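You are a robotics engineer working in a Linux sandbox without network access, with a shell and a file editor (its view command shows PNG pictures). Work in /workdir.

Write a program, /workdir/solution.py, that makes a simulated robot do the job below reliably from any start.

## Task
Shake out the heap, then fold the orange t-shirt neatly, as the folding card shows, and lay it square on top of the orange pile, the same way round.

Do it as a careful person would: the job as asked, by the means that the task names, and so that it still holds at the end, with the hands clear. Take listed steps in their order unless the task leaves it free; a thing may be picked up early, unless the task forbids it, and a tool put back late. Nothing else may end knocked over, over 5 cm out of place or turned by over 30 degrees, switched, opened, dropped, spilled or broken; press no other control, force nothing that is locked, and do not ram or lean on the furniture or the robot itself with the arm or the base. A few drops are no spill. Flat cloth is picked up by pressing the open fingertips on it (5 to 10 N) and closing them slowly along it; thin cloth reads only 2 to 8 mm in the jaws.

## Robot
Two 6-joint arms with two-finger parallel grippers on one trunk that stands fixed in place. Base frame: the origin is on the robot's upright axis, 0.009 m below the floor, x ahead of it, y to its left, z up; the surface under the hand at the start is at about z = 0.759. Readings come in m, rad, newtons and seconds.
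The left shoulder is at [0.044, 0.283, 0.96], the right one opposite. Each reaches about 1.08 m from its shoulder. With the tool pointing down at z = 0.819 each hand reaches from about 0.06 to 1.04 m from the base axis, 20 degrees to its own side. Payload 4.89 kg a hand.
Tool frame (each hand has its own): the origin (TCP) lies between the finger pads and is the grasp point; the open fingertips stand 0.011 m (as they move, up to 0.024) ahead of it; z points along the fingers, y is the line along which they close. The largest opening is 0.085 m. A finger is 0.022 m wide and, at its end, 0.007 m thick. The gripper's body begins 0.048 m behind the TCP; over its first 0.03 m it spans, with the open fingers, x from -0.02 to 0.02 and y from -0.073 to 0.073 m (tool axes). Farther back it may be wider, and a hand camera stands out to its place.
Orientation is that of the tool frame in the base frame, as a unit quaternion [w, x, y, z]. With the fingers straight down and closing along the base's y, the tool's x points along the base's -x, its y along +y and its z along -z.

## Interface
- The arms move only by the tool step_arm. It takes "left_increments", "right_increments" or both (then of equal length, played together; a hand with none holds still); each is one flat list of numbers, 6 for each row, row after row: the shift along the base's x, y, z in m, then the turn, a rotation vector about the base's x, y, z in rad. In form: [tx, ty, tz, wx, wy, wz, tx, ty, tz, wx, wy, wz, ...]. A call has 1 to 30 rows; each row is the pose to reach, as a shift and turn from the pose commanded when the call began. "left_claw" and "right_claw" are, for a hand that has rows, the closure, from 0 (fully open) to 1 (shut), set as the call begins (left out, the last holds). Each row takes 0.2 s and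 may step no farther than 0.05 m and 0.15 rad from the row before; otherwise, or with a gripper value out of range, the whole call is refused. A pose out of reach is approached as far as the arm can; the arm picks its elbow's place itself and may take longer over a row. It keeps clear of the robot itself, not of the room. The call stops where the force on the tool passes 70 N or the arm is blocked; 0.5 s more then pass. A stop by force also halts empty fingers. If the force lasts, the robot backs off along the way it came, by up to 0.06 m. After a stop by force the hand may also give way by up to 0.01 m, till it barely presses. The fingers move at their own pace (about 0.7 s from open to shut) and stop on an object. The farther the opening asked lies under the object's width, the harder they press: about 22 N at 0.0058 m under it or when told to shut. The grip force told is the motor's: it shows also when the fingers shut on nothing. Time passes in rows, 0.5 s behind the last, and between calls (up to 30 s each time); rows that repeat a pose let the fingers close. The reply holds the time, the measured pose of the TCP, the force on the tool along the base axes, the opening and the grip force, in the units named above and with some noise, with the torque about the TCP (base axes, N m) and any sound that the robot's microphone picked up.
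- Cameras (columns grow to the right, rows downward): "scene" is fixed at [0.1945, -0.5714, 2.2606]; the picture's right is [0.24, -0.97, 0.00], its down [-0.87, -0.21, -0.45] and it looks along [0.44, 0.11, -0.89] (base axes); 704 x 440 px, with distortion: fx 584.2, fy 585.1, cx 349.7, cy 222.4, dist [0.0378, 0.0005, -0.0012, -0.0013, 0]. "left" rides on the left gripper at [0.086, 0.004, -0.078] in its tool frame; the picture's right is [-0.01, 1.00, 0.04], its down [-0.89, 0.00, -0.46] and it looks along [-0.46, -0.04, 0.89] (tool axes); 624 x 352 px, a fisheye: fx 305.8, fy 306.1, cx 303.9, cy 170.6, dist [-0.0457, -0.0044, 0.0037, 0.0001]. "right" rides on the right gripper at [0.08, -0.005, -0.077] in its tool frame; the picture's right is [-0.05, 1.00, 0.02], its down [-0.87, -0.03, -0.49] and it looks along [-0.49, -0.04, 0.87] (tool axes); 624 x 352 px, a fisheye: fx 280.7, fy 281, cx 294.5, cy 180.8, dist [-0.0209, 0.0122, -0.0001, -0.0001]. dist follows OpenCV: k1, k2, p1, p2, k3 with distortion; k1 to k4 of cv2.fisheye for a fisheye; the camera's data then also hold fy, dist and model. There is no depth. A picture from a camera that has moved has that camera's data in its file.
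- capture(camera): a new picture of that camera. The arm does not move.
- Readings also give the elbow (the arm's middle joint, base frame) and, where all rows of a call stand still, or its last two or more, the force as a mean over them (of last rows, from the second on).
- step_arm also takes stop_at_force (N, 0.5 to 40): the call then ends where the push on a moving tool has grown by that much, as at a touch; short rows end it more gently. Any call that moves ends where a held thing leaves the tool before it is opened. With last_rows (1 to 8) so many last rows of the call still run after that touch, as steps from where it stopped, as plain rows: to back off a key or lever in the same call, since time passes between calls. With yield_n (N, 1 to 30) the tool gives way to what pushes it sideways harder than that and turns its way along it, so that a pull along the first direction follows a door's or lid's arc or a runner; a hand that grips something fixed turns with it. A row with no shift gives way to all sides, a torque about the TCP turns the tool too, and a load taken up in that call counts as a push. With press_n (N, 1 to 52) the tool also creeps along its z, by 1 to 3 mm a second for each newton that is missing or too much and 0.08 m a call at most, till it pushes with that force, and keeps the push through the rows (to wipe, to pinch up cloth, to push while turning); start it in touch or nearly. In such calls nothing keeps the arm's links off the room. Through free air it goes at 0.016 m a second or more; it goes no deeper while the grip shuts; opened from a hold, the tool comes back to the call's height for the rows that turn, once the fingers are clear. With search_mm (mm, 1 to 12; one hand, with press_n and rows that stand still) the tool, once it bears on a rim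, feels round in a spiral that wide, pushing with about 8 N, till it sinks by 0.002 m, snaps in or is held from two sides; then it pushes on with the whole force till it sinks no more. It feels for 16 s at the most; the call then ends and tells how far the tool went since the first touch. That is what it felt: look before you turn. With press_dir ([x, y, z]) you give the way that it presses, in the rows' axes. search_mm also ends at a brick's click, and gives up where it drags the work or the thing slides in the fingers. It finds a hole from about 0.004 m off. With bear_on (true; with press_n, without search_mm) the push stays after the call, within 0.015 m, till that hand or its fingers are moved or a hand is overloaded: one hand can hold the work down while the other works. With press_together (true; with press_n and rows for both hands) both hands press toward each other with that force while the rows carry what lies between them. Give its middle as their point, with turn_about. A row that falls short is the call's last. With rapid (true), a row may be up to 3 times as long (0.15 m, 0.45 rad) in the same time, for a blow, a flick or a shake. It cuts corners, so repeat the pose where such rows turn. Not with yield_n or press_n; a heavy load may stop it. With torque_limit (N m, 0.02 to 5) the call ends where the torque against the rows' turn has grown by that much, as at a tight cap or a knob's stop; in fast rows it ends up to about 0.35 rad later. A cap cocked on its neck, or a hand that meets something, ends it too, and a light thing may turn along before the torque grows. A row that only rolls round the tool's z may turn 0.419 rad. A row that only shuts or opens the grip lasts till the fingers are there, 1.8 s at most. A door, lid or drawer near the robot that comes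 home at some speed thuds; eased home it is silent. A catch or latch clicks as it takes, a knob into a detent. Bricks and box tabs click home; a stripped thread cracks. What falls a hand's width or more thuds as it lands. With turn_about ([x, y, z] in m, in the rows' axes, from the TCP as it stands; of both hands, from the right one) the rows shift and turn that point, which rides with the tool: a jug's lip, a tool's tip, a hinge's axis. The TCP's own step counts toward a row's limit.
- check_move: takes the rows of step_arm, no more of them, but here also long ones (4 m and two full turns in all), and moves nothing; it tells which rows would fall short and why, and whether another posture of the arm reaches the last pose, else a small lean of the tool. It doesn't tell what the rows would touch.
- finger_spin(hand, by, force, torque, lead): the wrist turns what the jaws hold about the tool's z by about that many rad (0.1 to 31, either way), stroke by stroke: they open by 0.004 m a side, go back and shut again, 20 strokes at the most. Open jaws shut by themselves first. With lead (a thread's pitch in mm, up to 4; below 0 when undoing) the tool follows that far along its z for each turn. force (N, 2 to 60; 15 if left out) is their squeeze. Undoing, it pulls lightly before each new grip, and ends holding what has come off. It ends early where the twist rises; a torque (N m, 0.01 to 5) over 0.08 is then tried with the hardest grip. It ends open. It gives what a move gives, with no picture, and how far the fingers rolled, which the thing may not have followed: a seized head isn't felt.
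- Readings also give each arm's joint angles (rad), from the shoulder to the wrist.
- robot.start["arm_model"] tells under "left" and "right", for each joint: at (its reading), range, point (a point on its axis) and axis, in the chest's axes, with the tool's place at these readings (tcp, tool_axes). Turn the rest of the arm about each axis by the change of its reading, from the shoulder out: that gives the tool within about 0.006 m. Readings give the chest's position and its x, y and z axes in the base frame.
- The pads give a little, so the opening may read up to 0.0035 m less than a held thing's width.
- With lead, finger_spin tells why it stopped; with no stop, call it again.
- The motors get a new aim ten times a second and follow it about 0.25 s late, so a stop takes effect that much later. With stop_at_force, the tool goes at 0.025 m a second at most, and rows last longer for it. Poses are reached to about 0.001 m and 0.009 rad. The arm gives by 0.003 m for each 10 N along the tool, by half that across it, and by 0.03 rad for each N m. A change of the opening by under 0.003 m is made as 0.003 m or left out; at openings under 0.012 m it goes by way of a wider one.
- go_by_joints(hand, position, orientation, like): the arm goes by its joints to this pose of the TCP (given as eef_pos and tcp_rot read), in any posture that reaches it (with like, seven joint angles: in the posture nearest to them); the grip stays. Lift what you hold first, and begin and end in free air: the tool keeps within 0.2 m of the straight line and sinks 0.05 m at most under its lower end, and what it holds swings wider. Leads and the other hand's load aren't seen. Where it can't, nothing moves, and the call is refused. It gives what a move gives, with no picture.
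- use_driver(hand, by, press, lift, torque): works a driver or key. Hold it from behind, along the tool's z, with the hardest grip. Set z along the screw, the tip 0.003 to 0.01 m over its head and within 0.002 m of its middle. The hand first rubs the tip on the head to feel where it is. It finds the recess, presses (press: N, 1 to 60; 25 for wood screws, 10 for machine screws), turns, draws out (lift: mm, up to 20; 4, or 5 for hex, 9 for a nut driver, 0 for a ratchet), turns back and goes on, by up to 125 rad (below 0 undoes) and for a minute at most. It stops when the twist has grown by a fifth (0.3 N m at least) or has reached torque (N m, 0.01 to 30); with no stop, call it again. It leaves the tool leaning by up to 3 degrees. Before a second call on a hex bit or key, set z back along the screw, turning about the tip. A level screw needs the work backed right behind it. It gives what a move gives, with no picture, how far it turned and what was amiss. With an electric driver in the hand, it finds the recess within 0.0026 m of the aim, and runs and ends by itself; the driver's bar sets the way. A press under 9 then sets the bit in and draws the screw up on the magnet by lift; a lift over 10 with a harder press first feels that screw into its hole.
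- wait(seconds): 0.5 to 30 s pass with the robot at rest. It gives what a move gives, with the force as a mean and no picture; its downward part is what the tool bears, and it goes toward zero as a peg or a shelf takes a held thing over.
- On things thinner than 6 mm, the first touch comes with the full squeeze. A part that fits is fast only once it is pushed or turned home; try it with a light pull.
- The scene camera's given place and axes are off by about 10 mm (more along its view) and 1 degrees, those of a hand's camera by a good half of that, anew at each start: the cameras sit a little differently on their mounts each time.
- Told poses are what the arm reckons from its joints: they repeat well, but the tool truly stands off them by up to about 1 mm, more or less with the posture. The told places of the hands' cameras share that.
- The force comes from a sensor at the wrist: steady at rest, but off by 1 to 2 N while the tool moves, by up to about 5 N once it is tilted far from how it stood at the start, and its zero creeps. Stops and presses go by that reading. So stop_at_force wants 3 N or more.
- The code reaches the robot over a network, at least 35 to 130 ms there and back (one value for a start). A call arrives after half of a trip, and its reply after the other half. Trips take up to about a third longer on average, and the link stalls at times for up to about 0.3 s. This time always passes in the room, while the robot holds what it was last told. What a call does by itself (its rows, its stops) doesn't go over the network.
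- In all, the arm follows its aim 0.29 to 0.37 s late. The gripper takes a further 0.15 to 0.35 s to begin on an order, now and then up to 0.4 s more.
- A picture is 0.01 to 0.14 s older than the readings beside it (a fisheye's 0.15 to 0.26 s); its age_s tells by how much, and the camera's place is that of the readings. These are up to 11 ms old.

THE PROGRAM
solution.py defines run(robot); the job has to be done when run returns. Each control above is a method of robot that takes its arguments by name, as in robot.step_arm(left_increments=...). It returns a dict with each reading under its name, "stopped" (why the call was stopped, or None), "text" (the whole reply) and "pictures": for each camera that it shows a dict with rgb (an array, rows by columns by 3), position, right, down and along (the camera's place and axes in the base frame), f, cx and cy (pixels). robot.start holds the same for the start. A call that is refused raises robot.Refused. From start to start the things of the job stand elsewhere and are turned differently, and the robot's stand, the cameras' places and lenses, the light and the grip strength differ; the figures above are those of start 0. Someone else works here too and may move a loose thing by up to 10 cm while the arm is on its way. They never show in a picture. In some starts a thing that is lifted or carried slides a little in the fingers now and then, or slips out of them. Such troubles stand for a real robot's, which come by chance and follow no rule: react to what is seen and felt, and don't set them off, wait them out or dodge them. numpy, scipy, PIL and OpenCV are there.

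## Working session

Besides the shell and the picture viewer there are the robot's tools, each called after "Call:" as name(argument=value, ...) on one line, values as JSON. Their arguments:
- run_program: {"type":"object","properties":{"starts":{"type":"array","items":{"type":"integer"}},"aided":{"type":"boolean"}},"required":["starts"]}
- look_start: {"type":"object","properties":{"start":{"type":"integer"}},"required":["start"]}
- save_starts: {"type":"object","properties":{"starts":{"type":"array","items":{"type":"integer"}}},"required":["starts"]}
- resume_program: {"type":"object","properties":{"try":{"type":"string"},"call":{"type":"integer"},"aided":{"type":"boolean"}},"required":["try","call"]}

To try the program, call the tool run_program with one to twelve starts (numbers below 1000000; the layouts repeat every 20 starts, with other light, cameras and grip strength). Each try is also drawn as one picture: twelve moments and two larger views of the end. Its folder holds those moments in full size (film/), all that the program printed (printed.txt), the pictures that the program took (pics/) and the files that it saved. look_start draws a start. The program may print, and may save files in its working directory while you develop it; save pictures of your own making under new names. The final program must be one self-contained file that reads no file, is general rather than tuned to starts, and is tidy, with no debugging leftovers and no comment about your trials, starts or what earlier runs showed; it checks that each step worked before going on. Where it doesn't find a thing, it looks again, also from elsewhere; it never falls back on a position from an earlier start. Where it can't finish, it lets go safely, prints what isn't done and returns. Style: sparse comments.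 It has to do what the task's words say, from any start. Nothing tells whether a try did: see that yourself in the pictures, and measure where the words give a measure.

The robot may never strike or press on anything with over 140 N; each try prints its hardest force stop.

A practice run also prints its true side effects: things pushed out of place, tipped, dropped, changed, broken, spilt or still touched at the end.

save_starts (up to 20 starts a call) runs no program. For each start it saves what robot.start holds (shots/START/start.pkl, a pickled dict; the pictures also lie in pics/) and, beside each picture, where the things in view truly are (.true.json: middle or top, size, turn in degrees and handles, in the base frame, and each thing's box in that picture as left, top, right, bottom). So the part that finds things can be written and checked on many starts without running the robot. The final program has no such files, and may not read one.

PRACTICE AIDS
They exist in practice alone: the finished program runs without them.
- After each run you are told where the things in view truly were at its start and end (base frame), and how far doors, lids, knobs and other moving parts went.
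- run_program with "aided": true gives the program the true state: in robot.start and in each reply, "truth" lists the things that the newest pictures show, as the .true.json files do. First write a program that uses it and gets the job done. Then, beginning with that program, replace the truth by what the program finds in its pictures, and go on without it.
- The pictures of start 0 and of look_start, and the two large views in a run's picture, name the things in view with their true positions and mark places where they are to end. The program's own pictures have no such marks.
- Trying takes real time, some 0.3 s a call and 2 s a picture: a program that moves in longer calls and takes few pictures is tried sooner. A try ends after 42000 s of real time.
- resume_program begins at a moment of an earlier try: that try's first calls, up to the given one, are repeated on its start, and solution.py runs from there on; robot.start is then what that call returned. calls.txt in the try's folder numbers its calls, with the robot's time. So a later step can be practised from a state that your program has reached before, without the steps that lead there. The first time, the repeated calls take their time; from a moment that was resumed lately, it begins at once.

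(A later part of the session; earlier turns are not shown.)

```bash
cd /workdir/dev && cat work.py
```

```text
class Bench:
    """Looking at cloth on the table and handling it."""

    def __init__(self, robot):
        self.hands = Hands(robot)
        self.park = dict(self.hands.at)
        self.table = self.home = None

    def travel(self, goal, opening=None):
        """Go to the goal by the order of moves that keeps the arms well apart."""
        H = self.hands
        goal = {**H.at, **goal}
        for _ in range(3):
            routes = [[goal]] + [[{h: goal[h]}, goal] for h in HANDS]
            routes += [[{h: self.park[h]}, {**goal, h: self.park[h]}, goal] for h in HANDS]
            apart = 0.12 * unit(goal["left"][:2] - goal["right"][:2])
            routes += [r + [{h: moved(goal[h], SIDE[h] * apart) for h in HANDS}, goal] for r in ([], [self.park])]
            enough = min(0.04, H.gap(H.at), H.gap(goal)) - 0.005
            route = next((r for r in routes if H.least_gap(r) >= enough), None) or max(routes, key=H.least_gap)
            if H.least_gap(route) < min(-0.005, H.gap(H.at) - 0.005):
                note('NO ROUTE', H.at, goal, H.gap(goal), [round(H.least_gap(r), 3) for r in routes])
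                break
            if H.move(*route, opening=opening):
                return
            say(H, 'TRAVEL FAILED')
            H.move({h: moved(s, 0.06 * unit(self.park[h][:2] - s[:2]), 0.03) for h, s in H.at.items()})
        raise Trouble("the way is blocked")

    def carry(self, *legs, **opts):
        H = self.hands
        if not H.move(*legs, **opts) or min(H.width(h) for h in HANDS if h in legs[-1]) < EMPTY:
            say(H, 'CARRY FAILED')
            raise Trouble("the t-shirt slipped or the way was blocked")

    def look_from(self, s):
        self.travel({"left": self.park["left"], "right": s}, OPENING)
        return self.hands.look("right")

    def survey(self):
        """Find the table, the heap and the pile, feel the table's height and true up the right camera."""
        H, pics = self.hands, []
        for left, right in ((0.27, -0.35), (0.1, -0.6), (0.45, -0.15)):
            for x, lean in ((0.36, -0.1), (0.54, 0.1)):
                self.travel({"left": state((x, left), 1.275, 0, (lean, 0)), "right": state((x, right), 1.275, 0, (lean, 0))})
                pics += [H.look(h) for h in HANDS]
            T = Table(pics, 0.75)
            plan = Plan((0.15, -1.1), (1.15, 0.6), 0.004)
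            colour, seen = mosaic(plan, pics, T.z + 0.03, T)
            blobs = orange_blobs(plan, colour, seen & (T.inside(plan.xy) > 0.01))
            if len(blobs) > 1 and max(b["print"] for b in blobs) > 0.001:
                break
        else:
            raise Trouble("the orange heap and the orange pile are not both in sight")
        pile = max(blobs, key=lambda b: b["print"])
        self.around = max((b for b in blobs if b is not pile), key=lambda b: b["tone"])["middle"]
        note('blobs', [(b["middle"], round(b["print"], 4), round(b["tone"], 2)) for b in blobs], T.contrast)
        self.park = {"left": state((0.42, max(T.base((0.2, 0))[1] + 0.16, 0.25)), 1.0, -0.8),
                     "right": state((0.45, min(-0.4, T.base((0.2, -0.7))[1])), 1.1, 0.5)}
        spots = T.base(list(product((0.28, 0.2, 0.4), (-0.45, -0.35, -0.55))))
        spot = max(spots, key=lambda p: min(0.24, *(np.linalg.norm(b["middle"] - p) for b in blobs)))
        self.table = T = Table(pics, self.feel(spot))
        self.reach = Reach(H, T)
        guess = Rect(pile["middle"], 0, 0.2, 0.2)
        for _ in range(3):
            cloth = self.measure(guess, 0.015, 0.037).face
            middle = np.r_[cloth.middle, T.z + 0.037]
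            near = [self.look_from(H.facing("right", middle + [0, aside, 0], distance, yaw)) for distance, yaw, aside in
                    ((0.55, 0, 0.2), (0.32, 0, 0), (0.35, -1.5, 0), (0.55, -1.5, 0), (0.55, 0, -0.1), (0.55, 1.5, 0), (0.35, 1.5, 0))]
            found = calibrate(near, middle)
            if found and cloth.print > 0.001:
                break
        else:
            raise Trouble("the print on the pile cannot be made out")
        H.fix["right"], self.top = found[0], found[1] - T.z
        pickle.dump(dict(pics=slim(pics), calib=slim(near), z=T.z, pile=middle, table=vars(T)), open('survey.pkl', 'wb'))
        self.pile = self.measure(Box(cloth, heading(cloth.middle - cloth.plan.xy[cloth.pale].mean(0))), 0.015, self.top)
        note('TOP', self.top, 'rms', found[2])

    def feel(self, spot):
        H, opening = self.hands, 0.02
        self.travel({"left": self.park["left"], "right": state(spot, 0.95, 0.5)}, opening)
        H.move({"right": state(spot, 0.79, 0.5)})
        untouched = H.move({"right": state(spot, 0.71, 0.5)}, stop_at_force=4)
        z = H.pose("right")[0][2] - tip_ahead(opening)
        H.move(H.shifted(["right"], (0, 0, 0.2)), opening=OPENING)
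        if untouched:
            raise Trouble("the table cannot be felt")
        return z

    def view(self):
        """The t-shirt's outline; where it is not at its last place, the whole table is searched."""
        H, T = self.hands, self.table
        for around in [self.around, *T.base([(0.3, -0.25), (0.5, -0.4), (0.3, -0.7)])]:
            pics, cloth = [], None
            out = unit(around - H.arm["right"].base[:2])
            targets = [around - 0.12 * out, around + 0.12 * out]
            plan = Plan(around - 0.42, around + 0.42, 0.002)
            while targets and len(pics) < 5:
                pics.append(self.look_from(H.facing("right", np.r_[targets.pop(0), T.z], 0.5, heading(out))))
                if not targets:
                    cloth = find_cloth(plan, pics, T.z + 0.003, T, self.pile.beyond(plan.xy) > 0.03)
                    if cloth and len(cloth.cut_off) > 5:
                        targets.append(cloth.cut_off[len(cloth.cut_off) // 2])
            keep(self, 'view', pics, T.z + 0.003, cloth)
            if cloth:
                self.around = cloth.middle
                return cloth
        raise Trouble("the t-shirt is not in sight")

    def measure(self, guess, low, top, other=None):
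        """The box of folded cloth, seen from over two opposite corners, where its thickness does not show."""
        H, T = self.hands, self.table
        for _ in range(3):
            plan = Plan(guess.middle - 0.27, guess.middle + 0.27, 0.0015)
            free = True if other is None else other.beyond(plan.xy) > 0.02
            out = heading(guess.middle - H.arm["right"].base[:2])
            a, b = min(guess.corners[::2], guess.corners[1::2], key=lambda c: abs((c[0] - c[1]) @ toward(out)))
            yaw = out + wrap(2 * (heading(a - b) - out) + np.pi) / 2
            pics = [self.look_from(H.camera_at("right", np.r_[p, T.z + 0.42], yaw)) for p in (a, guess.middle, b)]
            cloth, face = find_cloth(plan, pics, T.z + low, T, free), find_cloth(plan, pics[1:2], T.z + top, T, free)
            keep(self, 'box', pics, T.z + top, cloth)
            if not (cloth and face):
                raise Trouble("the folded cloth is not where it was")
            last, guess = guess, Box(cloth, guess.angle, face)
            note('BOX', guess.middle, guess.angle, guess.size, guess.excess, guess.fill, 'print', face.print * 1e4)
            if np.abs(guess.corners - last.corners).max() < 0.04:
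                break
        return guess

    def hover(self, goal, opening, cloth, margin=0.013):
        """Go over the cloth, and see that it still lies where it did."""
        H, T = self.hands, self.table
        aside = {h: unit(self.park[h][:2] - s[:2]) for h, s in goal.items()}
        places = [{**self.park, **{h: moved(s, d * aside[h], z) for h, s in goal.items()}} for z, d in product((0.13, 0.08), (0, 0.03, 0.06))]
        self.travel(max(places, key=lambda p: min(0.02, H.gap(p))), opening)
        plan = Plan(cloth.middle - 0.45, cloth.middle + 0.45, 0.004)
        pics = [H.look(h) for h in goal]
        w = warmth_maps(plan, pics, T.z + 0.003, T).min(0)
        near = np.min([np.linalg.norm(plan.xy - pic["position"][:2], axis=-1) for pic in pics], 0) < 0.3
        was = near & (cloth.plan.sample(cloth.depth, plan.xy) > margin) & (T.inside(plan.xy) > 0.01)
        bare = morph(w < 0.1, cv2.MORPH_OPEN, 0.03 / plan.res) & was
        hovered(self, pics, plan, w, was, bare)
        if bare.sum() * plan.res**2 > 0.0008:
            raise Missed("the cloth has been moved")

    def pinch(self, grips, cloth, opening, gather=False, thick=0.002):
        """Press the open fingertips on the cloth and close them. To gather, they start half an
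        opening farther out and slide in, so that closing does not drag the rest of the cloth."""
        H = self.hands
        inward = {h: left_of(toward(s[3])) * np.sign((cloth.middle - s[:2]) @ left_of(toward(s[3]))) for h, s in grips.items()}
        slide = {h: gather * inward[h] * opening / 2 for h in grips}
        start = {h: moved(s, -slide[h]) for h, s in grips.items()}
        over = lambda height: {h: moved(s, z=height + dip(H.arm[h].within_reach(s), opening)) for h, s in start.items()}
        self.hover(over(0.02), opening, cloth)
        for force in (6, 8, 10):
            H.move(over(thick + 0.025), dict(over(thick), step=0.013), opening=opening)
            H.move(*[over(thick)] * 3, {h: moved(s, slide[h]) for h, s in over(thick).items()}, press_n=force)
            say(H, 'press')
            H.move(*H.stay(start), press_n=force, opening=0)
            say(H, 'shut')
            start = {h: moved(s, 0.006 * unit(cloth.middle - s[:2])) for h, s in start.items() if H.width(h) < 0.0011}
            if not start:
                return
            opening += 0.008
            H.move(H.shifted(start, (0, 0, 0.02)), opening=opening)
        self.let_go()
        raise Missed("the fingers got no hold of the cloth")

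    def put(self, legs, step):
        """Carry the cloth along the legs, let go, and stroke the held edge out flat."""
        H = self.hands
        opening = 0.016 + max(0.006, *(H.width(h) for h in legs[-1]))
        last = {h: moved(s, z=dip(H.arm[h].within_reach(s), opening)) for h, s in legs[-1].items()}
        self.carry(*(dict(leg, step=step) for leg in legs[:-1] + [last]))
        say(H, 'laid')
        away = {h: left_of(toward(s[3])) * np.sign((s[:2] - legs[-2][h][:2]) @ left_of(toward(s[3]))) for h, s in last.items()}
        out = lambda far, up, lean: {h: np.r_[moved(s, far * away[h], up)[:4], lean * s[4:]] for h, s in last.items()}
        if not H.move(last, last, dict(out(0.04, 0, 0.75), step=0.015), out(0.045, 0.13, 0.6), opening=opening):
            self.let_go()
        say(H, 'released')

    def let_go(self):
        """Lower what the hands hold, open them and raise them clear."""
        H, z = self.hands, self.table.z
        level = lambda h, to: moved(H.at[h], z=to - H.at[h][2])
        holding = [h for h in HANDS if EMPTY < H.width(h) < 0.016]
        if holding:
            H.move({h: level(h, min(H.at[h][2], z + 0.1)) for h in holding})
        apart = 0.03 * unit(H.at["left"][:2] - H.at["right"][:2])
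        H.move(*H.stay(HANDS, 2), {h: moved(level(h, max(H.at[h][2], z + 0.2)), SIDE[h] * apart) for h in HANDS},
               opening={h: max(0.03, H.width(h)) for h in HANDS})

    def slide(self, box, goal, top):
        """Press the open fingertips lightly on folded cloth and slide it over the table."""
        H, turn = self.hands, wrap(goal.angle - box.angle)
        options = []
        for h, closing in product(HANDS, box.axes.T):
            a = self.reach.grip(box.middle, top - TIP + tip_ahead(OPENING), closing)
            strain, way = self.reach.alone(h, [a, state(goal.middle, a[2], a[3] + turn)], (0, 0))
            tilt = max(np.linalg.norm(H.arm[h].within_reach(s) - s) for s in way)
            options.append((strain + 3 * tilt + 0.2 * abs(closing @ box.axes[:, 0]) + 0.05 * SIDE[h], h, way))
        _, h, (a, b) = min(options, key=lambda o: o[0])
        self.hover({h: a}, OPENING, box.cloth)
        H.move({h: moved(a, z=0.02)}, {h: moved(a, z=-0.008), "step": 0.012})
        H.move(*H.stay([h], 4), press_n=4)
        say(H, 'press')
        H.move({h: moved(b, z=H.at[h][2] - b[2]), "step": 0.035})
        say(H, 'press2')
        H.move(H.shifted([h], (0, 0, 0.12)))

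    def push(self, box, goal):
        """Push a pile along by its side with the open fingers."""
        H, turn, way = self.hands, wrap(goal.angle - box.angle), goal.middle - box.middle
        bearing = heading(way) - box.angle - turn / 2
        skew = wrap(4 * bearing) / 4
        inward = toward(bearing - skew)
        aside = np.clip(push_point(skew, turn, np.linalg.norm(way)), -0.02, 0.02)
        contact = aside * left_of(inward) - (np.abs(inward) @ self.pile.size / 2 - 0.004) * inward
        path = []
        for t in np.linspace(0, 1, 7):
            place = box.on_arc(goal, t)
            s = self.reach.grip(place.middle + place.axes @ contact, 0.004, place.axes @ inward, 0.15)
            s[3] = place.angle + bearing - skew
            path.append(moved(s, z=dip(s, OPENING)))
        path = self.reach.alone("right", [moved(path[0], -0.05 * box.axes @ inward), *path, moved(path[-1], -0.04 * goal.axes @ inward)])[1]
        path = [moved(s, z=dip(H.arm["right"].within_reach(s), OPENING) - dip(s, OPENING)) for s in path]
        self.hover({"right": path[0]}, OPENING, box.cloth, 0.035)
        H.move({"right": path[0]}, *({"right": s, "step": 0.03} for s in path[1:]))
        say(H, 'press3')
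        H.move(H.shifted(["right"], (0, 0, 0.15)))
```

```bash
cd /workdir/dev && cat cam.py mot.py reach.py
```

```text
from itertools import product

import cv2
import numpy as np
from scipy import ndimage, optimize
from scipy.spatial import cKDTree
from scipy.spatial.transform import Rotation as Rot


def cam_axes(pic):
    return np.array([pic["right"], pic["down"], pic["along"]], float)


def project(pic, pts):
    q = (np.asarray(pts, float) - np.asarray(pic["position"], float)) @ cam_axes(pic).T
    d = np.asarray(pic.get("dist", np.zeros(5)), float)
    if pic.get("model") == "fisheye":
        r = np.hypot(q[..., 0], q[..., 1]) + 1e-12
        t = np.arctan2(r, q[..., 2])
        s = t * (1 + d[0] * t**2 + d[1] * t**4 + d[2] * t**6 + d[3] * t**8) / r
        x, y, ok = q[..., 0] * s, q[..., 1] * s, t < 1.3
    else:
        z = np.maximum(q[..., 2], 1e-6)
        a, b = q[..., 0] / z, q[..., 1] / z
        r2 = np.minimum(a * a + b * b, 9.0)
        k = 1 + d[0] * r2 + d[1] * r2**2 + d[4] * r2**3
        x = a * k + 2 * d[2] * a * b + d[3] * (r2 + 2 * a * a)
        y = b * k + d[2] * (r2 + 2 * b * b) + 2 * d[3] * a * b
        ok = (q[..., 2] > 0.02) & (r2 < 3.0)
    uv = np.stack([pic["f"] * x + pic["cx"], pic.get("fy", pic["f"]) * y + pic["cy"]], -1)
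    return np.where(ok[..., None], uv, -1e4)


def rays(pic, uv):
    uv = np.asarray(uv, float).reshape(-1, 1, 2)
    K = np.array([[pic["f"], 0, pic["cx"]], [0, pic.get("fy", pic["f"]), pic["cy"]], [0, 0, 1]], float)
    d = np.asarray(pic.get("dist", np.zeros(5)), float)
    if pic.get("model") == "fisheye":
        n = cv2.fisheye.undistortPoints(uv, K, d[:4])
    else:
        n = cv2.undistortPoints(uv, K, d)
    v = np.c_[n.reshape(-1, 2), np.ones(len(uv))] @ cam_axes(pic)
    return v / np.linalg.norm(v, axis=1, keepdims=True)


HANDS = ("left", "right")
SIDE = {"left": 1, "right": -1}
TIP = 0.024
OPENING = 0.085
PINCH = 0.028
EMPTY = 0.0006


class Trouble(Exception):
    pass


class Missed(Trouble):
    """A step did not begin, so it can be tried again after a new look."""


def rotv(v):
    return cv2.Rodrigues(np.array(v, float))[0]


def unit(v):
    return np.asarray(v, float) / (np.linalg.norm(v) + 1e-12)


def cross(a, b):
    return np.array([a[1] * b[2] - a[2] * b[1], a[2] * b[0] - a[0] * b[2], a[0] * b[1] - a[1] * b[0]])


def heading(v):
    return np.arctan2(v[1], v[0])


def toward(a):
    return np.array([np.cos(a), np.sin(a)])


def wrap(a):
    return (a + np.pi) % (2 * np.pi) - np.pi


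def down(yaw=0.0, lean=(0.0, 0.0)):
    """Fingers down, turned by yaw; the tips lean toward the level vector lean by its length."""
    return rotv([lean[1], -lean[0], 0]) @ rotv([0, 0, yaw]) @ np.diag([-1.0, 1.0, -1.0])


def state(xy, z, yaw=0.0, lean=(0.0, 0.0)):
    """A hand's state: the place of its shut fingertips, its yaw and its lean."""
    return np.array([xy[0], xy[1], z, yaw, lean[0], lean[1]], float)


def tool_pose(s):
    R = down(s[3], s[4:])
    return s[:3] - TIP * R[:, 2], R


def moved(s, xy=(0.0, 0.0), z=0.0):
    return s + np.r_[xy, z, 0, 0, 0]


def tip_ahead(width):
    return np.sqrt(0.057**2 - max(width / 2 - 0.006, 0) ** 2) - 0.033


def dip(s, opening):
    """How far the lowest corner of the open fingers lies under the state's place."""
    R = down(s[3], s[4:])
    return (opening / 2 + 0.007) * abs(R[2, 1]) + 0.011 * abs(R[2, 0]) + (TIP - tip_ahead(opening)) * R[2, 2]


class Arm:
    """Closed-form posture of one arm, in the elbow-up branch that it starts in."""

    def __init__(self, model, chest):
        pt = np.array(model["point"]) + chest
        across = np.array(model["axis"][1])
        flat = lambda v: np.linalg.norm(v - across * (v @ across))
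        self.base = pt[0]
        self.upper, self.fore = flat(pt[3] - pt[1]), flat(pt[4] - pt[3])
        self.side = (pt[5] - pt[0]) @ across
        self.link = np.linalg.norm(np.cross(pt[6] - pt[5], model["axis"][6]))
        self.tool = abs((np.array(model["tcp"]) + chest - pt[5]) @ np.array(model["axis"][6]))

    def posture(self, s):
        p, R = tool_pose(s)
        z = R[:, 2]
        wrist = p - self.tool * z
        d = wrist - self.base
        pan = heading(d) - np.arcsin(np.clip(self.side / np.hypot(d[0], d[1]), -1, 1))
        out, across = np.array([np.cos(pan), np.sin(pan), 0]), np.array([-np.sin(pan), np.cos(pan), 0])
        link = unit(cross(z, across))
        knuckle = wrist - self.link * link
        end = knuckle - self.side * across
        a, b = (end - self.base) @ out, (end - self.base)[2]
        span = np.hypot(a, b)
        up = np.arctan2(b, a) + np.arccos(np.clip((self.upper**2 + span**2 - self.fore**2) / (2 * self.upper * span), -1, 1))
        elbow = self.base + self.upper * (np.cos(up) * out + [0, 0, np.sin(up)])
        shift = self.side * across
        links = [(self.base + shift, elbow + shift, 0.062), (elbow + shift, elbow, 0.062), (elbow, end, 0.048),
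                 (end - 0.1 * shift, knuckle, 0.05), (knuckle, wrist, 0.05), (wrist, p - 0.09 * z, 0.046),
                 (p + R @ [0.04, 0, -0.1], p + R @ [0.085, 0, -0.088], 0.03),
                 (p + R @ [0, -0.04, -0.06], p + R @ [0, 0.04, -0.06], 0.022), (p - 0.05 * z, p + 0.01 * z, 0.02)]
        roll = s[3] - pan + wrap(np.arctan2(cross(link, R[:, 0]) @ z, -link @ R[:, 0]) - s[3] + pan)
        room = min(span - 0.18, a - 0.065, np.hypot(*wrist[:2]) - 0.28)
        return dict(spare=self.upper + self.fore - span, room=room, links=links, roll=roll)

    def within_reach(self, s):
        """The state with as much lean added, outward or inward, as the arm needs to get there."""
        fits = lambda q: q["spare"] >= 0.015 and q["room"] >= 0
        q = self.posture(s)
        if fits(q):
            return s
        out = np.r_[0, 0, 0, 0, unit(s[:2] - self.base[:2])] * np.sign(q["room"])
        lo, hi = 0.0, 1.15
        for _ in range(9):
            mid = (lo + hi) / 2
            lo, hi = (lo, mid) if fits(self.posture(s + mid * out)) else (mid, hi)
        return s + hi * out

    def spheres(self, s):
        links = self.posture(s)["links"]
        t = np.linspace(0, 1, 9)[:, None]
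        return np.vstack([a + t * (b - a) for a, b, _ in links]), np.repeat([r for _, _, r in links], len(t))


class Hands:
    def __init__(self, robot):
        self.robot, self.now = robot, robot.start
        self.arm = {h: Arm(self.now["arm_model"][h], np.array(self.now["chest position"])) for h in HANDS}
        self.at, self.aim, self.mount, self.fix = {}, {}, {}, {}
        for h in HANDS:
            p, R = self.pose(h)
            pic = self.now["pictures"][h]
            self.mount[h] = R.T @ (pic["position"] - p), R.T @ cam_axes(pic).T
            self.at[h], self.fix[h] = np.zeros(6), np.zeros(6)
            self.resync(h)

    def pose(self, h):
        w, x, y, z = self.now[h + "_tcp_rot"]
        return np.array(self.now[h + "_eef_pos"], float), Rot.from_quat([x, y, z, w]).as_matrix()

    def width(self, h):
        return self.now[h + "_grip_width"]

    def force(self, h):
        return np.array(self.now[h + "_contact_force"], float)

    def resync(self, h, sink=0.0):
        p, R = self.pose(h)
        p = p + sink * R[:, 2]
        lean = unit(R[:2, 2]) * np.arccos(np.clip(-R[2, 2], -1, 1))
        yaw = heading(-(rotv([lean[1], -lean[0], 0]).T @ R)[:, 0])
        self.aim[h] = p, R
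        self.at[h] = np.r_[p + TIP * R[:, 2], self.at[h][3] + wrap(yaw - self.at[h][3]), lean]

    def gap(self, states):
        (a, ra), (b, rb) = (self.arm[h].spheres(self.arm[h].within_reach(states[h])) for h in HANDS)
        return (np.linalg.norm(a[:, None] - b, axis=-1) - ra[:, None] - rb).min()

    def least_gap(self, legs, start=None, samples=8):
        at, gaps = start or self.at, [1.0]
        for leg in legs:
            to = {**at, **leg}
            gaps += [self.gap({h: at[h] + t * (to[h] - at[h]) for h in HANDS}) for t in np.arange(1, samples + 1) / samples]
            at = to
        return min(gaps)

    def rows(self, legs, step, turn):
        """Tool poses for each row along straight legs; a leg may give its own step length."""
        at = {h: self.at[h] for h in HANDS if any(h in leg for leg in legs)}
        last = {h: self.aim[h] for h in at}
        rows = []
        for leg in legs:
            to = {h: np.asarray(leg.get(h, at[h]), float) for h in at}
            poses = lambda t: {h: tool_pose(self.arm[h].within_reach(at[h] + t * (to[h] - at[h]))) for h in at}
            size = lambda a, b, d: max(max(np.linalg.norm(a[h][0] - b[h][0]) / d, Rot.from_matrix(a[h][1] @ b[h][1].T).magnitude() / turn) for h in at)
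            ts = np.linspace(0, 1, 9)
            way = [poses(t) for t in ts]
            cost = np.r_[0, np.cumsum([size(a, b, leg.get("step", step)) + 1e-6 for a, b in zip(way, way[1:])])]
            n = int(np.ceil(cost[-1]))
            for t in np.interp(np.arange(1, n + 1) * cost[-1] / n, cost, ts):
                row = poses(t)
                parts = int(np.ceil(size(last, row, step) / 1.04 + 1e-9))
                for f in np.arange(1, parts + 1) / parts:
                    rows.append({h: (last[h][0] + f * (row[h][0] - last[h][0]),
                                     rotv(f * Rot.from_matrix(row[h][1] @ last[h][1].T).as_rotvec()) @ last[h][1]) for h in at})
                last = row
            at = to
        return rows, at

    def move(self, *legs, opening=None, **opts):
        """Go through the legs; tells whether the hands got to the end of them."""
        gain = 3 if opts.get("rapid") else 1
        rows, end = self.rows(legs, 0.047 * gain, 0.14 * gain)
        while rows:
            turns = [max(Rot.from_matrix(row[h][1] @ self.aim[h][1].T).magnitude() for h in row) for row in rows[:30]]
            n = next((i for i, a in enumerate(turns) if a > 2.9), len(turns))
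            part, rows = rows[:n], rows[n:]
            args = {h + "_increments": [float(v) for row in part for v in
                                        (*(row[h][0] - self.aim[h][0]), *Rot.from_matrix(row[h][1] @ self.aim[h][1].T).as_rotvec())]
                    for h in end}
            if opening is not None:
                widths = opening if isinstance(opening, dict) else dict.fromkeys(end, opening)
                args.update({h + "_claw": float(np.clip(1 - w / OPENING, 0, 1)) for h, w in widths.items()})
            self.now = self.robot.step_arm(**args, **opts)
            self.aim.update(part[-1])
            short = "out of reach" in self.now["text"] and any(np.linalg.norm(self.pose(h)[0] - self.aim[h][0]) > 0.006 for h in end)
            if self.now["stopped"] or short or "press_n" in opts:
                for h in end:
                    self.resync(h, 0.0003 * opts.get("press_n", 0))
                return not (self.now["stopped"] or short)
        self.at.update(end)
        return True

    def shifted(self, hands, by):
        return {h: self.at[h] + np.r_[by, 0, 0, 0] for h in hands}

    def stay(self, hands, n=1):
        return [{h: self.at[h] for h in hands}] * n

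    def look(self, h):
        pic = dict(self.robot.capture(camera=h)["pictures"][h], camera=h)
        pic["tool"] = (*self.pose(h), self.width(h))
        pic["told"] = np.array(pic["position"], float), cam_axes(pic)
        return corrected(pic, self.fix[h])

    def facing(self, h, target, distance, yaw=0.0, lean=(0.0, 0.0)):
        """The state in which the clear part of the hand's picture is centred on the target."""
        R = down(yaw, lean)
        place, axes = self.mount[h]
        tip = np.asarray(target) - R @ (place + distance * unit(axes @ [0, -0.22, 1]) - [0, 0, TIP])
        return state(tip, tip[2], yaw, lean)

    def camera_at(self, h, place, yaw):
        """The state in which the hand's camera looks straight down from the place."""
        lean = -0.27 * toward(yaw)
        tip = place - down(yaw, lean) @ (self.mount[h][0] - [0, 0, TIP])
        return state(tip, tip[2], yaw, lean)


def corrected(pic, fix):
    """The picture's camera data with a correction of the mount (shift and turn in tool axes)."""
    R = pic["tool"][1]
    position, axes = pic["told"]
    right, below, along = axes @ rotv(R @ fix[3:]).T
    return dict(pic, position=position + R @ fix[:3], right=right, down=below, along=along)


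LEAN = 0.6
BITE = 0.018


class Reach:
    """Shares paths between the hands so that the arms get along them with the least strain."""

    def __init__(self, hands, table):
        self.hands, self.table = hands, table

    def grip(self, xy, height, inward, lean=0.0):
        """A state with the jaws closing along inward, and the fingers leaning that way."""
        return state(xy, self.table.z + height, heading(inward) - np.pi / 2, lean * np.asarray(inward))

    def strain(self, h, s):
        arm = self.hands.arm[h]
        real = arm.within_reach(s)
        q = arm.posture(real)
        forced, height = np.linalg.norm(real - s), s[2] - self.table.z
        if height < 0.002:
            cost = 6 * abs((real - s)[4:] @ left_of(toward(s[3]))) + 2 * forced
        elif height < 0.07:
            cost = 0.6 * forced**2
        else:
            cost = max(0, np.linalg.norm(real[4:]) - 0.7)
        lowest = min(min(a[2], b[2]) - r for a, b, r in q["links"][:-2])
        limits = self.table.z + 0.01 - lowest, 0.01 - q["spare"], -0.01 - q["room"], 0.3 * (abs(q["roll"]) - 2.9)
        return cost + 30 * sum(max(0, v) for v in limits)

    def alone(self, h, way, camera=(-1.0, 0.0)):
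        """The path with its yaw turned by the half turns that suit this hand: (strain, path)."""
        options = []
        for k in range(-3, 4):
            turned = np.array(way) + [0, 0, 0, k * np.pi, 0, 0]
            if abs(turned[:, 3].mean() - heading(turned[:, :2].mean(0) - self.hands.arm[h].base[:2])) < np.pi:
                facing = np.array([np.cos(turned[0, 3]), np.sin(turned[0, 3])]) @ camera
                options.append((sum(self.strain(h, s) for s in turned) + 0.1 * (facing + np.linalg.norm(camera)), turned))
        return min(options, key=lambda o: o[0])

    def together(self, left, right):
        """Legs for both hands, leaning apart as far as the arms need: (strain, legs)."""
        H = self.hands
        across = unit(left[0][:2] - right[0][:2])
        near = 30 if np.linalg.norm(left[0][:2] - right[0][:2]) < 0.2 else 1
        own = {h: self.alone(h, way, near * SIDE[h] * across) for h, way in zip(HANDS, (left, right))}
        total, legs = own["left"][0] + own["right"][0], []
        for a, b in zip(own["left"][1], own["right"][1]):
            tilt, best = np.r_[0, 0, 0, 0, unit(a[:2] - b[:2])], None
            for apart in (0, 0.08, 0.16, 0.24, 0.32):
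                leg = {"left": a - apart * tilt, "right": b + apart * tilt}
                lack = max(0, 0.025 - H.gap(leg))
                if best is None or 0.5 * apart + 30 * lack < best[0]:
                    best = 0.5 * apart + 30 * lack, leg
                if lack == 0:
                    break
            total += best[0]
            legs.append(best[1])
        return total, legs

    def share(self, one, other):
        return min(self.together(one, other), self.together(other, one), key=lambda o: o[0])

    def wrench(self, legs):
        """Strain on an edge held in both hands: how far the fingers tilt along it, and how near the arms come."""
        H = self.hands
        tilts = [H.arm[h].within_reach(s)[4:] @ toward(s[3]) for leg in legs for h, s in leg.items()]
        return 4 * max(0, np.abs(tilts).max() - 0.2) + 60 * max(0, 0.02 - H.least_gap(legs[1:], legs[0], 4))

    def pick_up(self, packet, floor, side, clear):
        """The path that takes one end of a packet's fold and raises it until the packet hangs."""
        up, hang = packet.axes[:, 0], packet.length - BITE
        first = packet.at(BITE - 0.003, side * (packet.width / 2 - 0.028))
        return [self.grip(first, floor, up, 0.2), self.grip(first + 0.6 * hang * up, floor + 0.75 * hang, up),
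                self.grip(first + 0.85 * hang * up, clear + hang + 0.07, up)]

    def lay_down(self, packet, floor, side, clear):
        """The path that lays a hanging packet, collar first, and draws the hand out."""
        hang = packet.length - BITE
        return [self.grip(packet.at(BITE + u, side * (packet.width / 2 - 0.028)), height, packet.axes[:, 0], lean) for u, height, lean in
                ((hang + 0.035, clear + hang + 0.07, 0), (hang + 0.02, floor + hang, 0), (0.055, floor + 0.06, LEAN / 2), (0, floor + 0.012, LEAN))]

    def turn_over(self, packet, floor, goal, top):
        """Legs that lift a packet by its fold and lay it at the goal, the other face up: (strain, legs)."""
        turn, ways = wrap(goal.angle + np.pi - packet.angle), []
        for side in (1, -1):
            up = self.pick_up(packet, floor, side, max(floor, top))
            ways.append(up + [np.r_[s[:3], up[0][3] + turn, s[4:]] for s in self.lay_down(goal, top, -side, max(floor, top))])
        strain, legs = self.share(*ways)
        return strain + self.wrench(legs), legs

    def flip(self, point, inward, line, floor, lean):
        """The path that takes an edge over the line (a point and a direction) to its mirror image."""
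        across = left_of(line[1])
        distance = (line[0] - point) @ across
        turn = wrap(heading(2 * (inward @ across) * across - inward) - heading(inward))
        way = []
        for t in np.linspace(0, 1, 5):
            height = 0.75 * abs(distance) * (1 - abs(2 * t - 1) ** 1.5) + floor * t
            s = self.grip(point + 2 * t * distance * across, height, inward)
            way.append(s + np.r_[0, 0, 0, t * turn, -lean * t**2 * turn2(t * turn) @ inward])
        return way


class Bed:
    """A place to lay the shirt: u from its hem, v across; with way -1 the hands change sides."""

    def __init__(self, reach, origin, angle, way):
        self.reach, self.origin, self.axes, self.way = reach, origin, turn2(angle), way

    def at(self, u, v):
        return self.origin + self.axes @ [u, v]

    def held(self, u, height, half, lean=0.0):
        return [self.reach.grip(self.at(u, SIDE[h] * self.way * half), height, self.axes[:, 0], lean) for h in HANDS]

    def strain(self, limit):
        """Strain of laying the shirt here and of folding it, counted until it passes the limit."""
        R, (up, across) = self.reach, self.axes.T
        lay = [self.held(0.47, 0.42, 0.14), self.held(0.2, 0.17, 0.14), self.held(0.02, 0.015, 0.14, LEAN)]
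        if self.way > 0:
            lay += [self.held(0.02, 0.08, 0.22), self.held(0.28, 0, 0.14)]
        total = R.together(*zip(*lay))[0]
        folds = [[((0.02, s * 0.135), -s * across, (self.at(0, s * 0.085), up)),
                  ((0.32, s * 0.21), -s * across, (self.at(0, s * 0.085), up))] for s in (1, -1)]
        folds.append([((0.025, s * 0.05), up, (self.at(0.2, 0), across)) for s in (1, -1)])
        for grips in folds:
            if total < limit:
                total += R.share(*(R.flip(self.at(*p), inward, line, 0.015, LEAN)[::2] for p, inward, line in grips))[0]
        return total


def choose_bed(reach, way, pile):
    T, beds, least = reach.table, [], np.inf
    for turn in np.radians([0, -10, 10, -20, 20, -30, 30]):
        for depth in (0.38, 0.34, 0.42, 0.3, 0.46, 0.26):
            for side in (-0.32, -0.28, -0.36, -0.24):
                a = T.angle + turn + (np.pi if way < 0 else 0)
                bed = Bed(reach, T.base((depth, side)) - turn2(a) @ [0.21, 0], a, way)
                outline = resample(OUTLINE, 0.03) @ bed.axes.T + bed.origin
                room = min(T.inside(outline).min(), pile.beyond(outline).min() - 0.05, T.depth - 0.1 - T.own(outline)[:, 0].max())
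                bed.cost = 0.2 * abs(turn) + 800 * max(0, 0.05 - room) ** 2
                if bed.cost < least:
                    bed.cost += bed.strain(least - bed.cost)
                    least = min(least, bed.cost)
                    beds.append(bed)
    return min(beds, key=lambda b: b.cost)


def push_point(skew, turn, distance):
    """How far left of its side's middle a pile is pushed to go at this skew and turn on the way."""
    return -0.075**2 * turn / distance - 0.095 * np.tan(skew)


def choose_station(reach, pile, top):
    """Where both hands can lay a packet on the pile: as near to its place as they allow."""
    T, places = reach.table, [(0, pile)]
    for side, skew, turn, d in product((np.pi / 2, np.pi, -np.pi / 2), (0, -0.2, 0.2, -0.4, 0.4), np.arange(-4, 3) * 0.3, np.arange(0.06, 0.5, 0.06)):
        way, aside = toward(pile.angle + turn / 2 + side + skew), push_point(skew, turn, d)
        if way @ T.axes[:, 1] > 0.5 and abs(aside) < 0.045:
            places.append((0.5 + 1.5 * d + 0.4 * abs(turn) + 150 * aside**2, pile.placed(pile.middle + d * way, pile.angle + turn)))
    best = np.inf, pile
    for cost, place in sorted(places, key=lambda p: p[0]):
        if cost >= best[0]:
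            break
        swept = np.vstack([place.corners, place.on_arc(pile, 0.5).corners])
        if place is pile or min(T.inside(swept).min(), T.depth - 0.18 - T.own(swept)[:, 0].max()) > 0.02:
            strain, legs = reach.together(*(reach.lay_down(place, top, side, top) for side in (1, -1)))
            upright = sum(max(0, 0.45 - reach.hands.arm[h].within_reach(s)[4:] @ pile.axes[:, 0]) for h, s in legs[-1].items())
            best = min(best, (cost + strain + reach.wrench(legs) + 3 * upright, place), key=lambda b: b[0])
    return best[1]


def choose_berth(reach, packet, pile, station, top):
    """Where and how the packet should lie, out of the pile's way, to be turned over onto it."""
    T, places = reach.table, []
    lane = np.vstack([pile.edge + t * (station.middle - pile.middle) for t in np.linspace(0, 1, 9)])
    for depth in np.arange(0.17, T.depth - 0.25, 0.06):
        for side in np.arange(-0.16, -0.6, -0.06):
            middle = T.base((depth, side))
            cost = np.linalg.norm(middle - packet.middle) + 100 * max(0, 0.19 - np.linalg.norm(lane - middle, axis=1).min())
            for angle in np.radians(np.arange(60, 241, 20)):
                turns = 0.4 * abs(wrap(angle - packet.angle)) + 0.2 * abs(wrap(station.angle + np.pi - angle))
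                places.append((cost + turns, middle, angle))
    strain, legs = reach.together(*(reach.lay_down(station, top, side, top) for side in (1, -1)))
    least, best = strain + reach.wrench(legs), (np.inf, packet)
    for cost, middle, angle in sorted(places, key=lambda p: p[0]):
        if cost < best[0]:
            place = packet.placed(middle, angle)
            if cost + reach.together(*(reach.pick_up(place, 0, side, top)[::2] for side in (-1, 1)))[0] < best[0]:
                best = min(best, (cost + reach.turn_over(place, 0, station, top)[0] - least, place), key=lambda b: b[0])
    return best[1]
```

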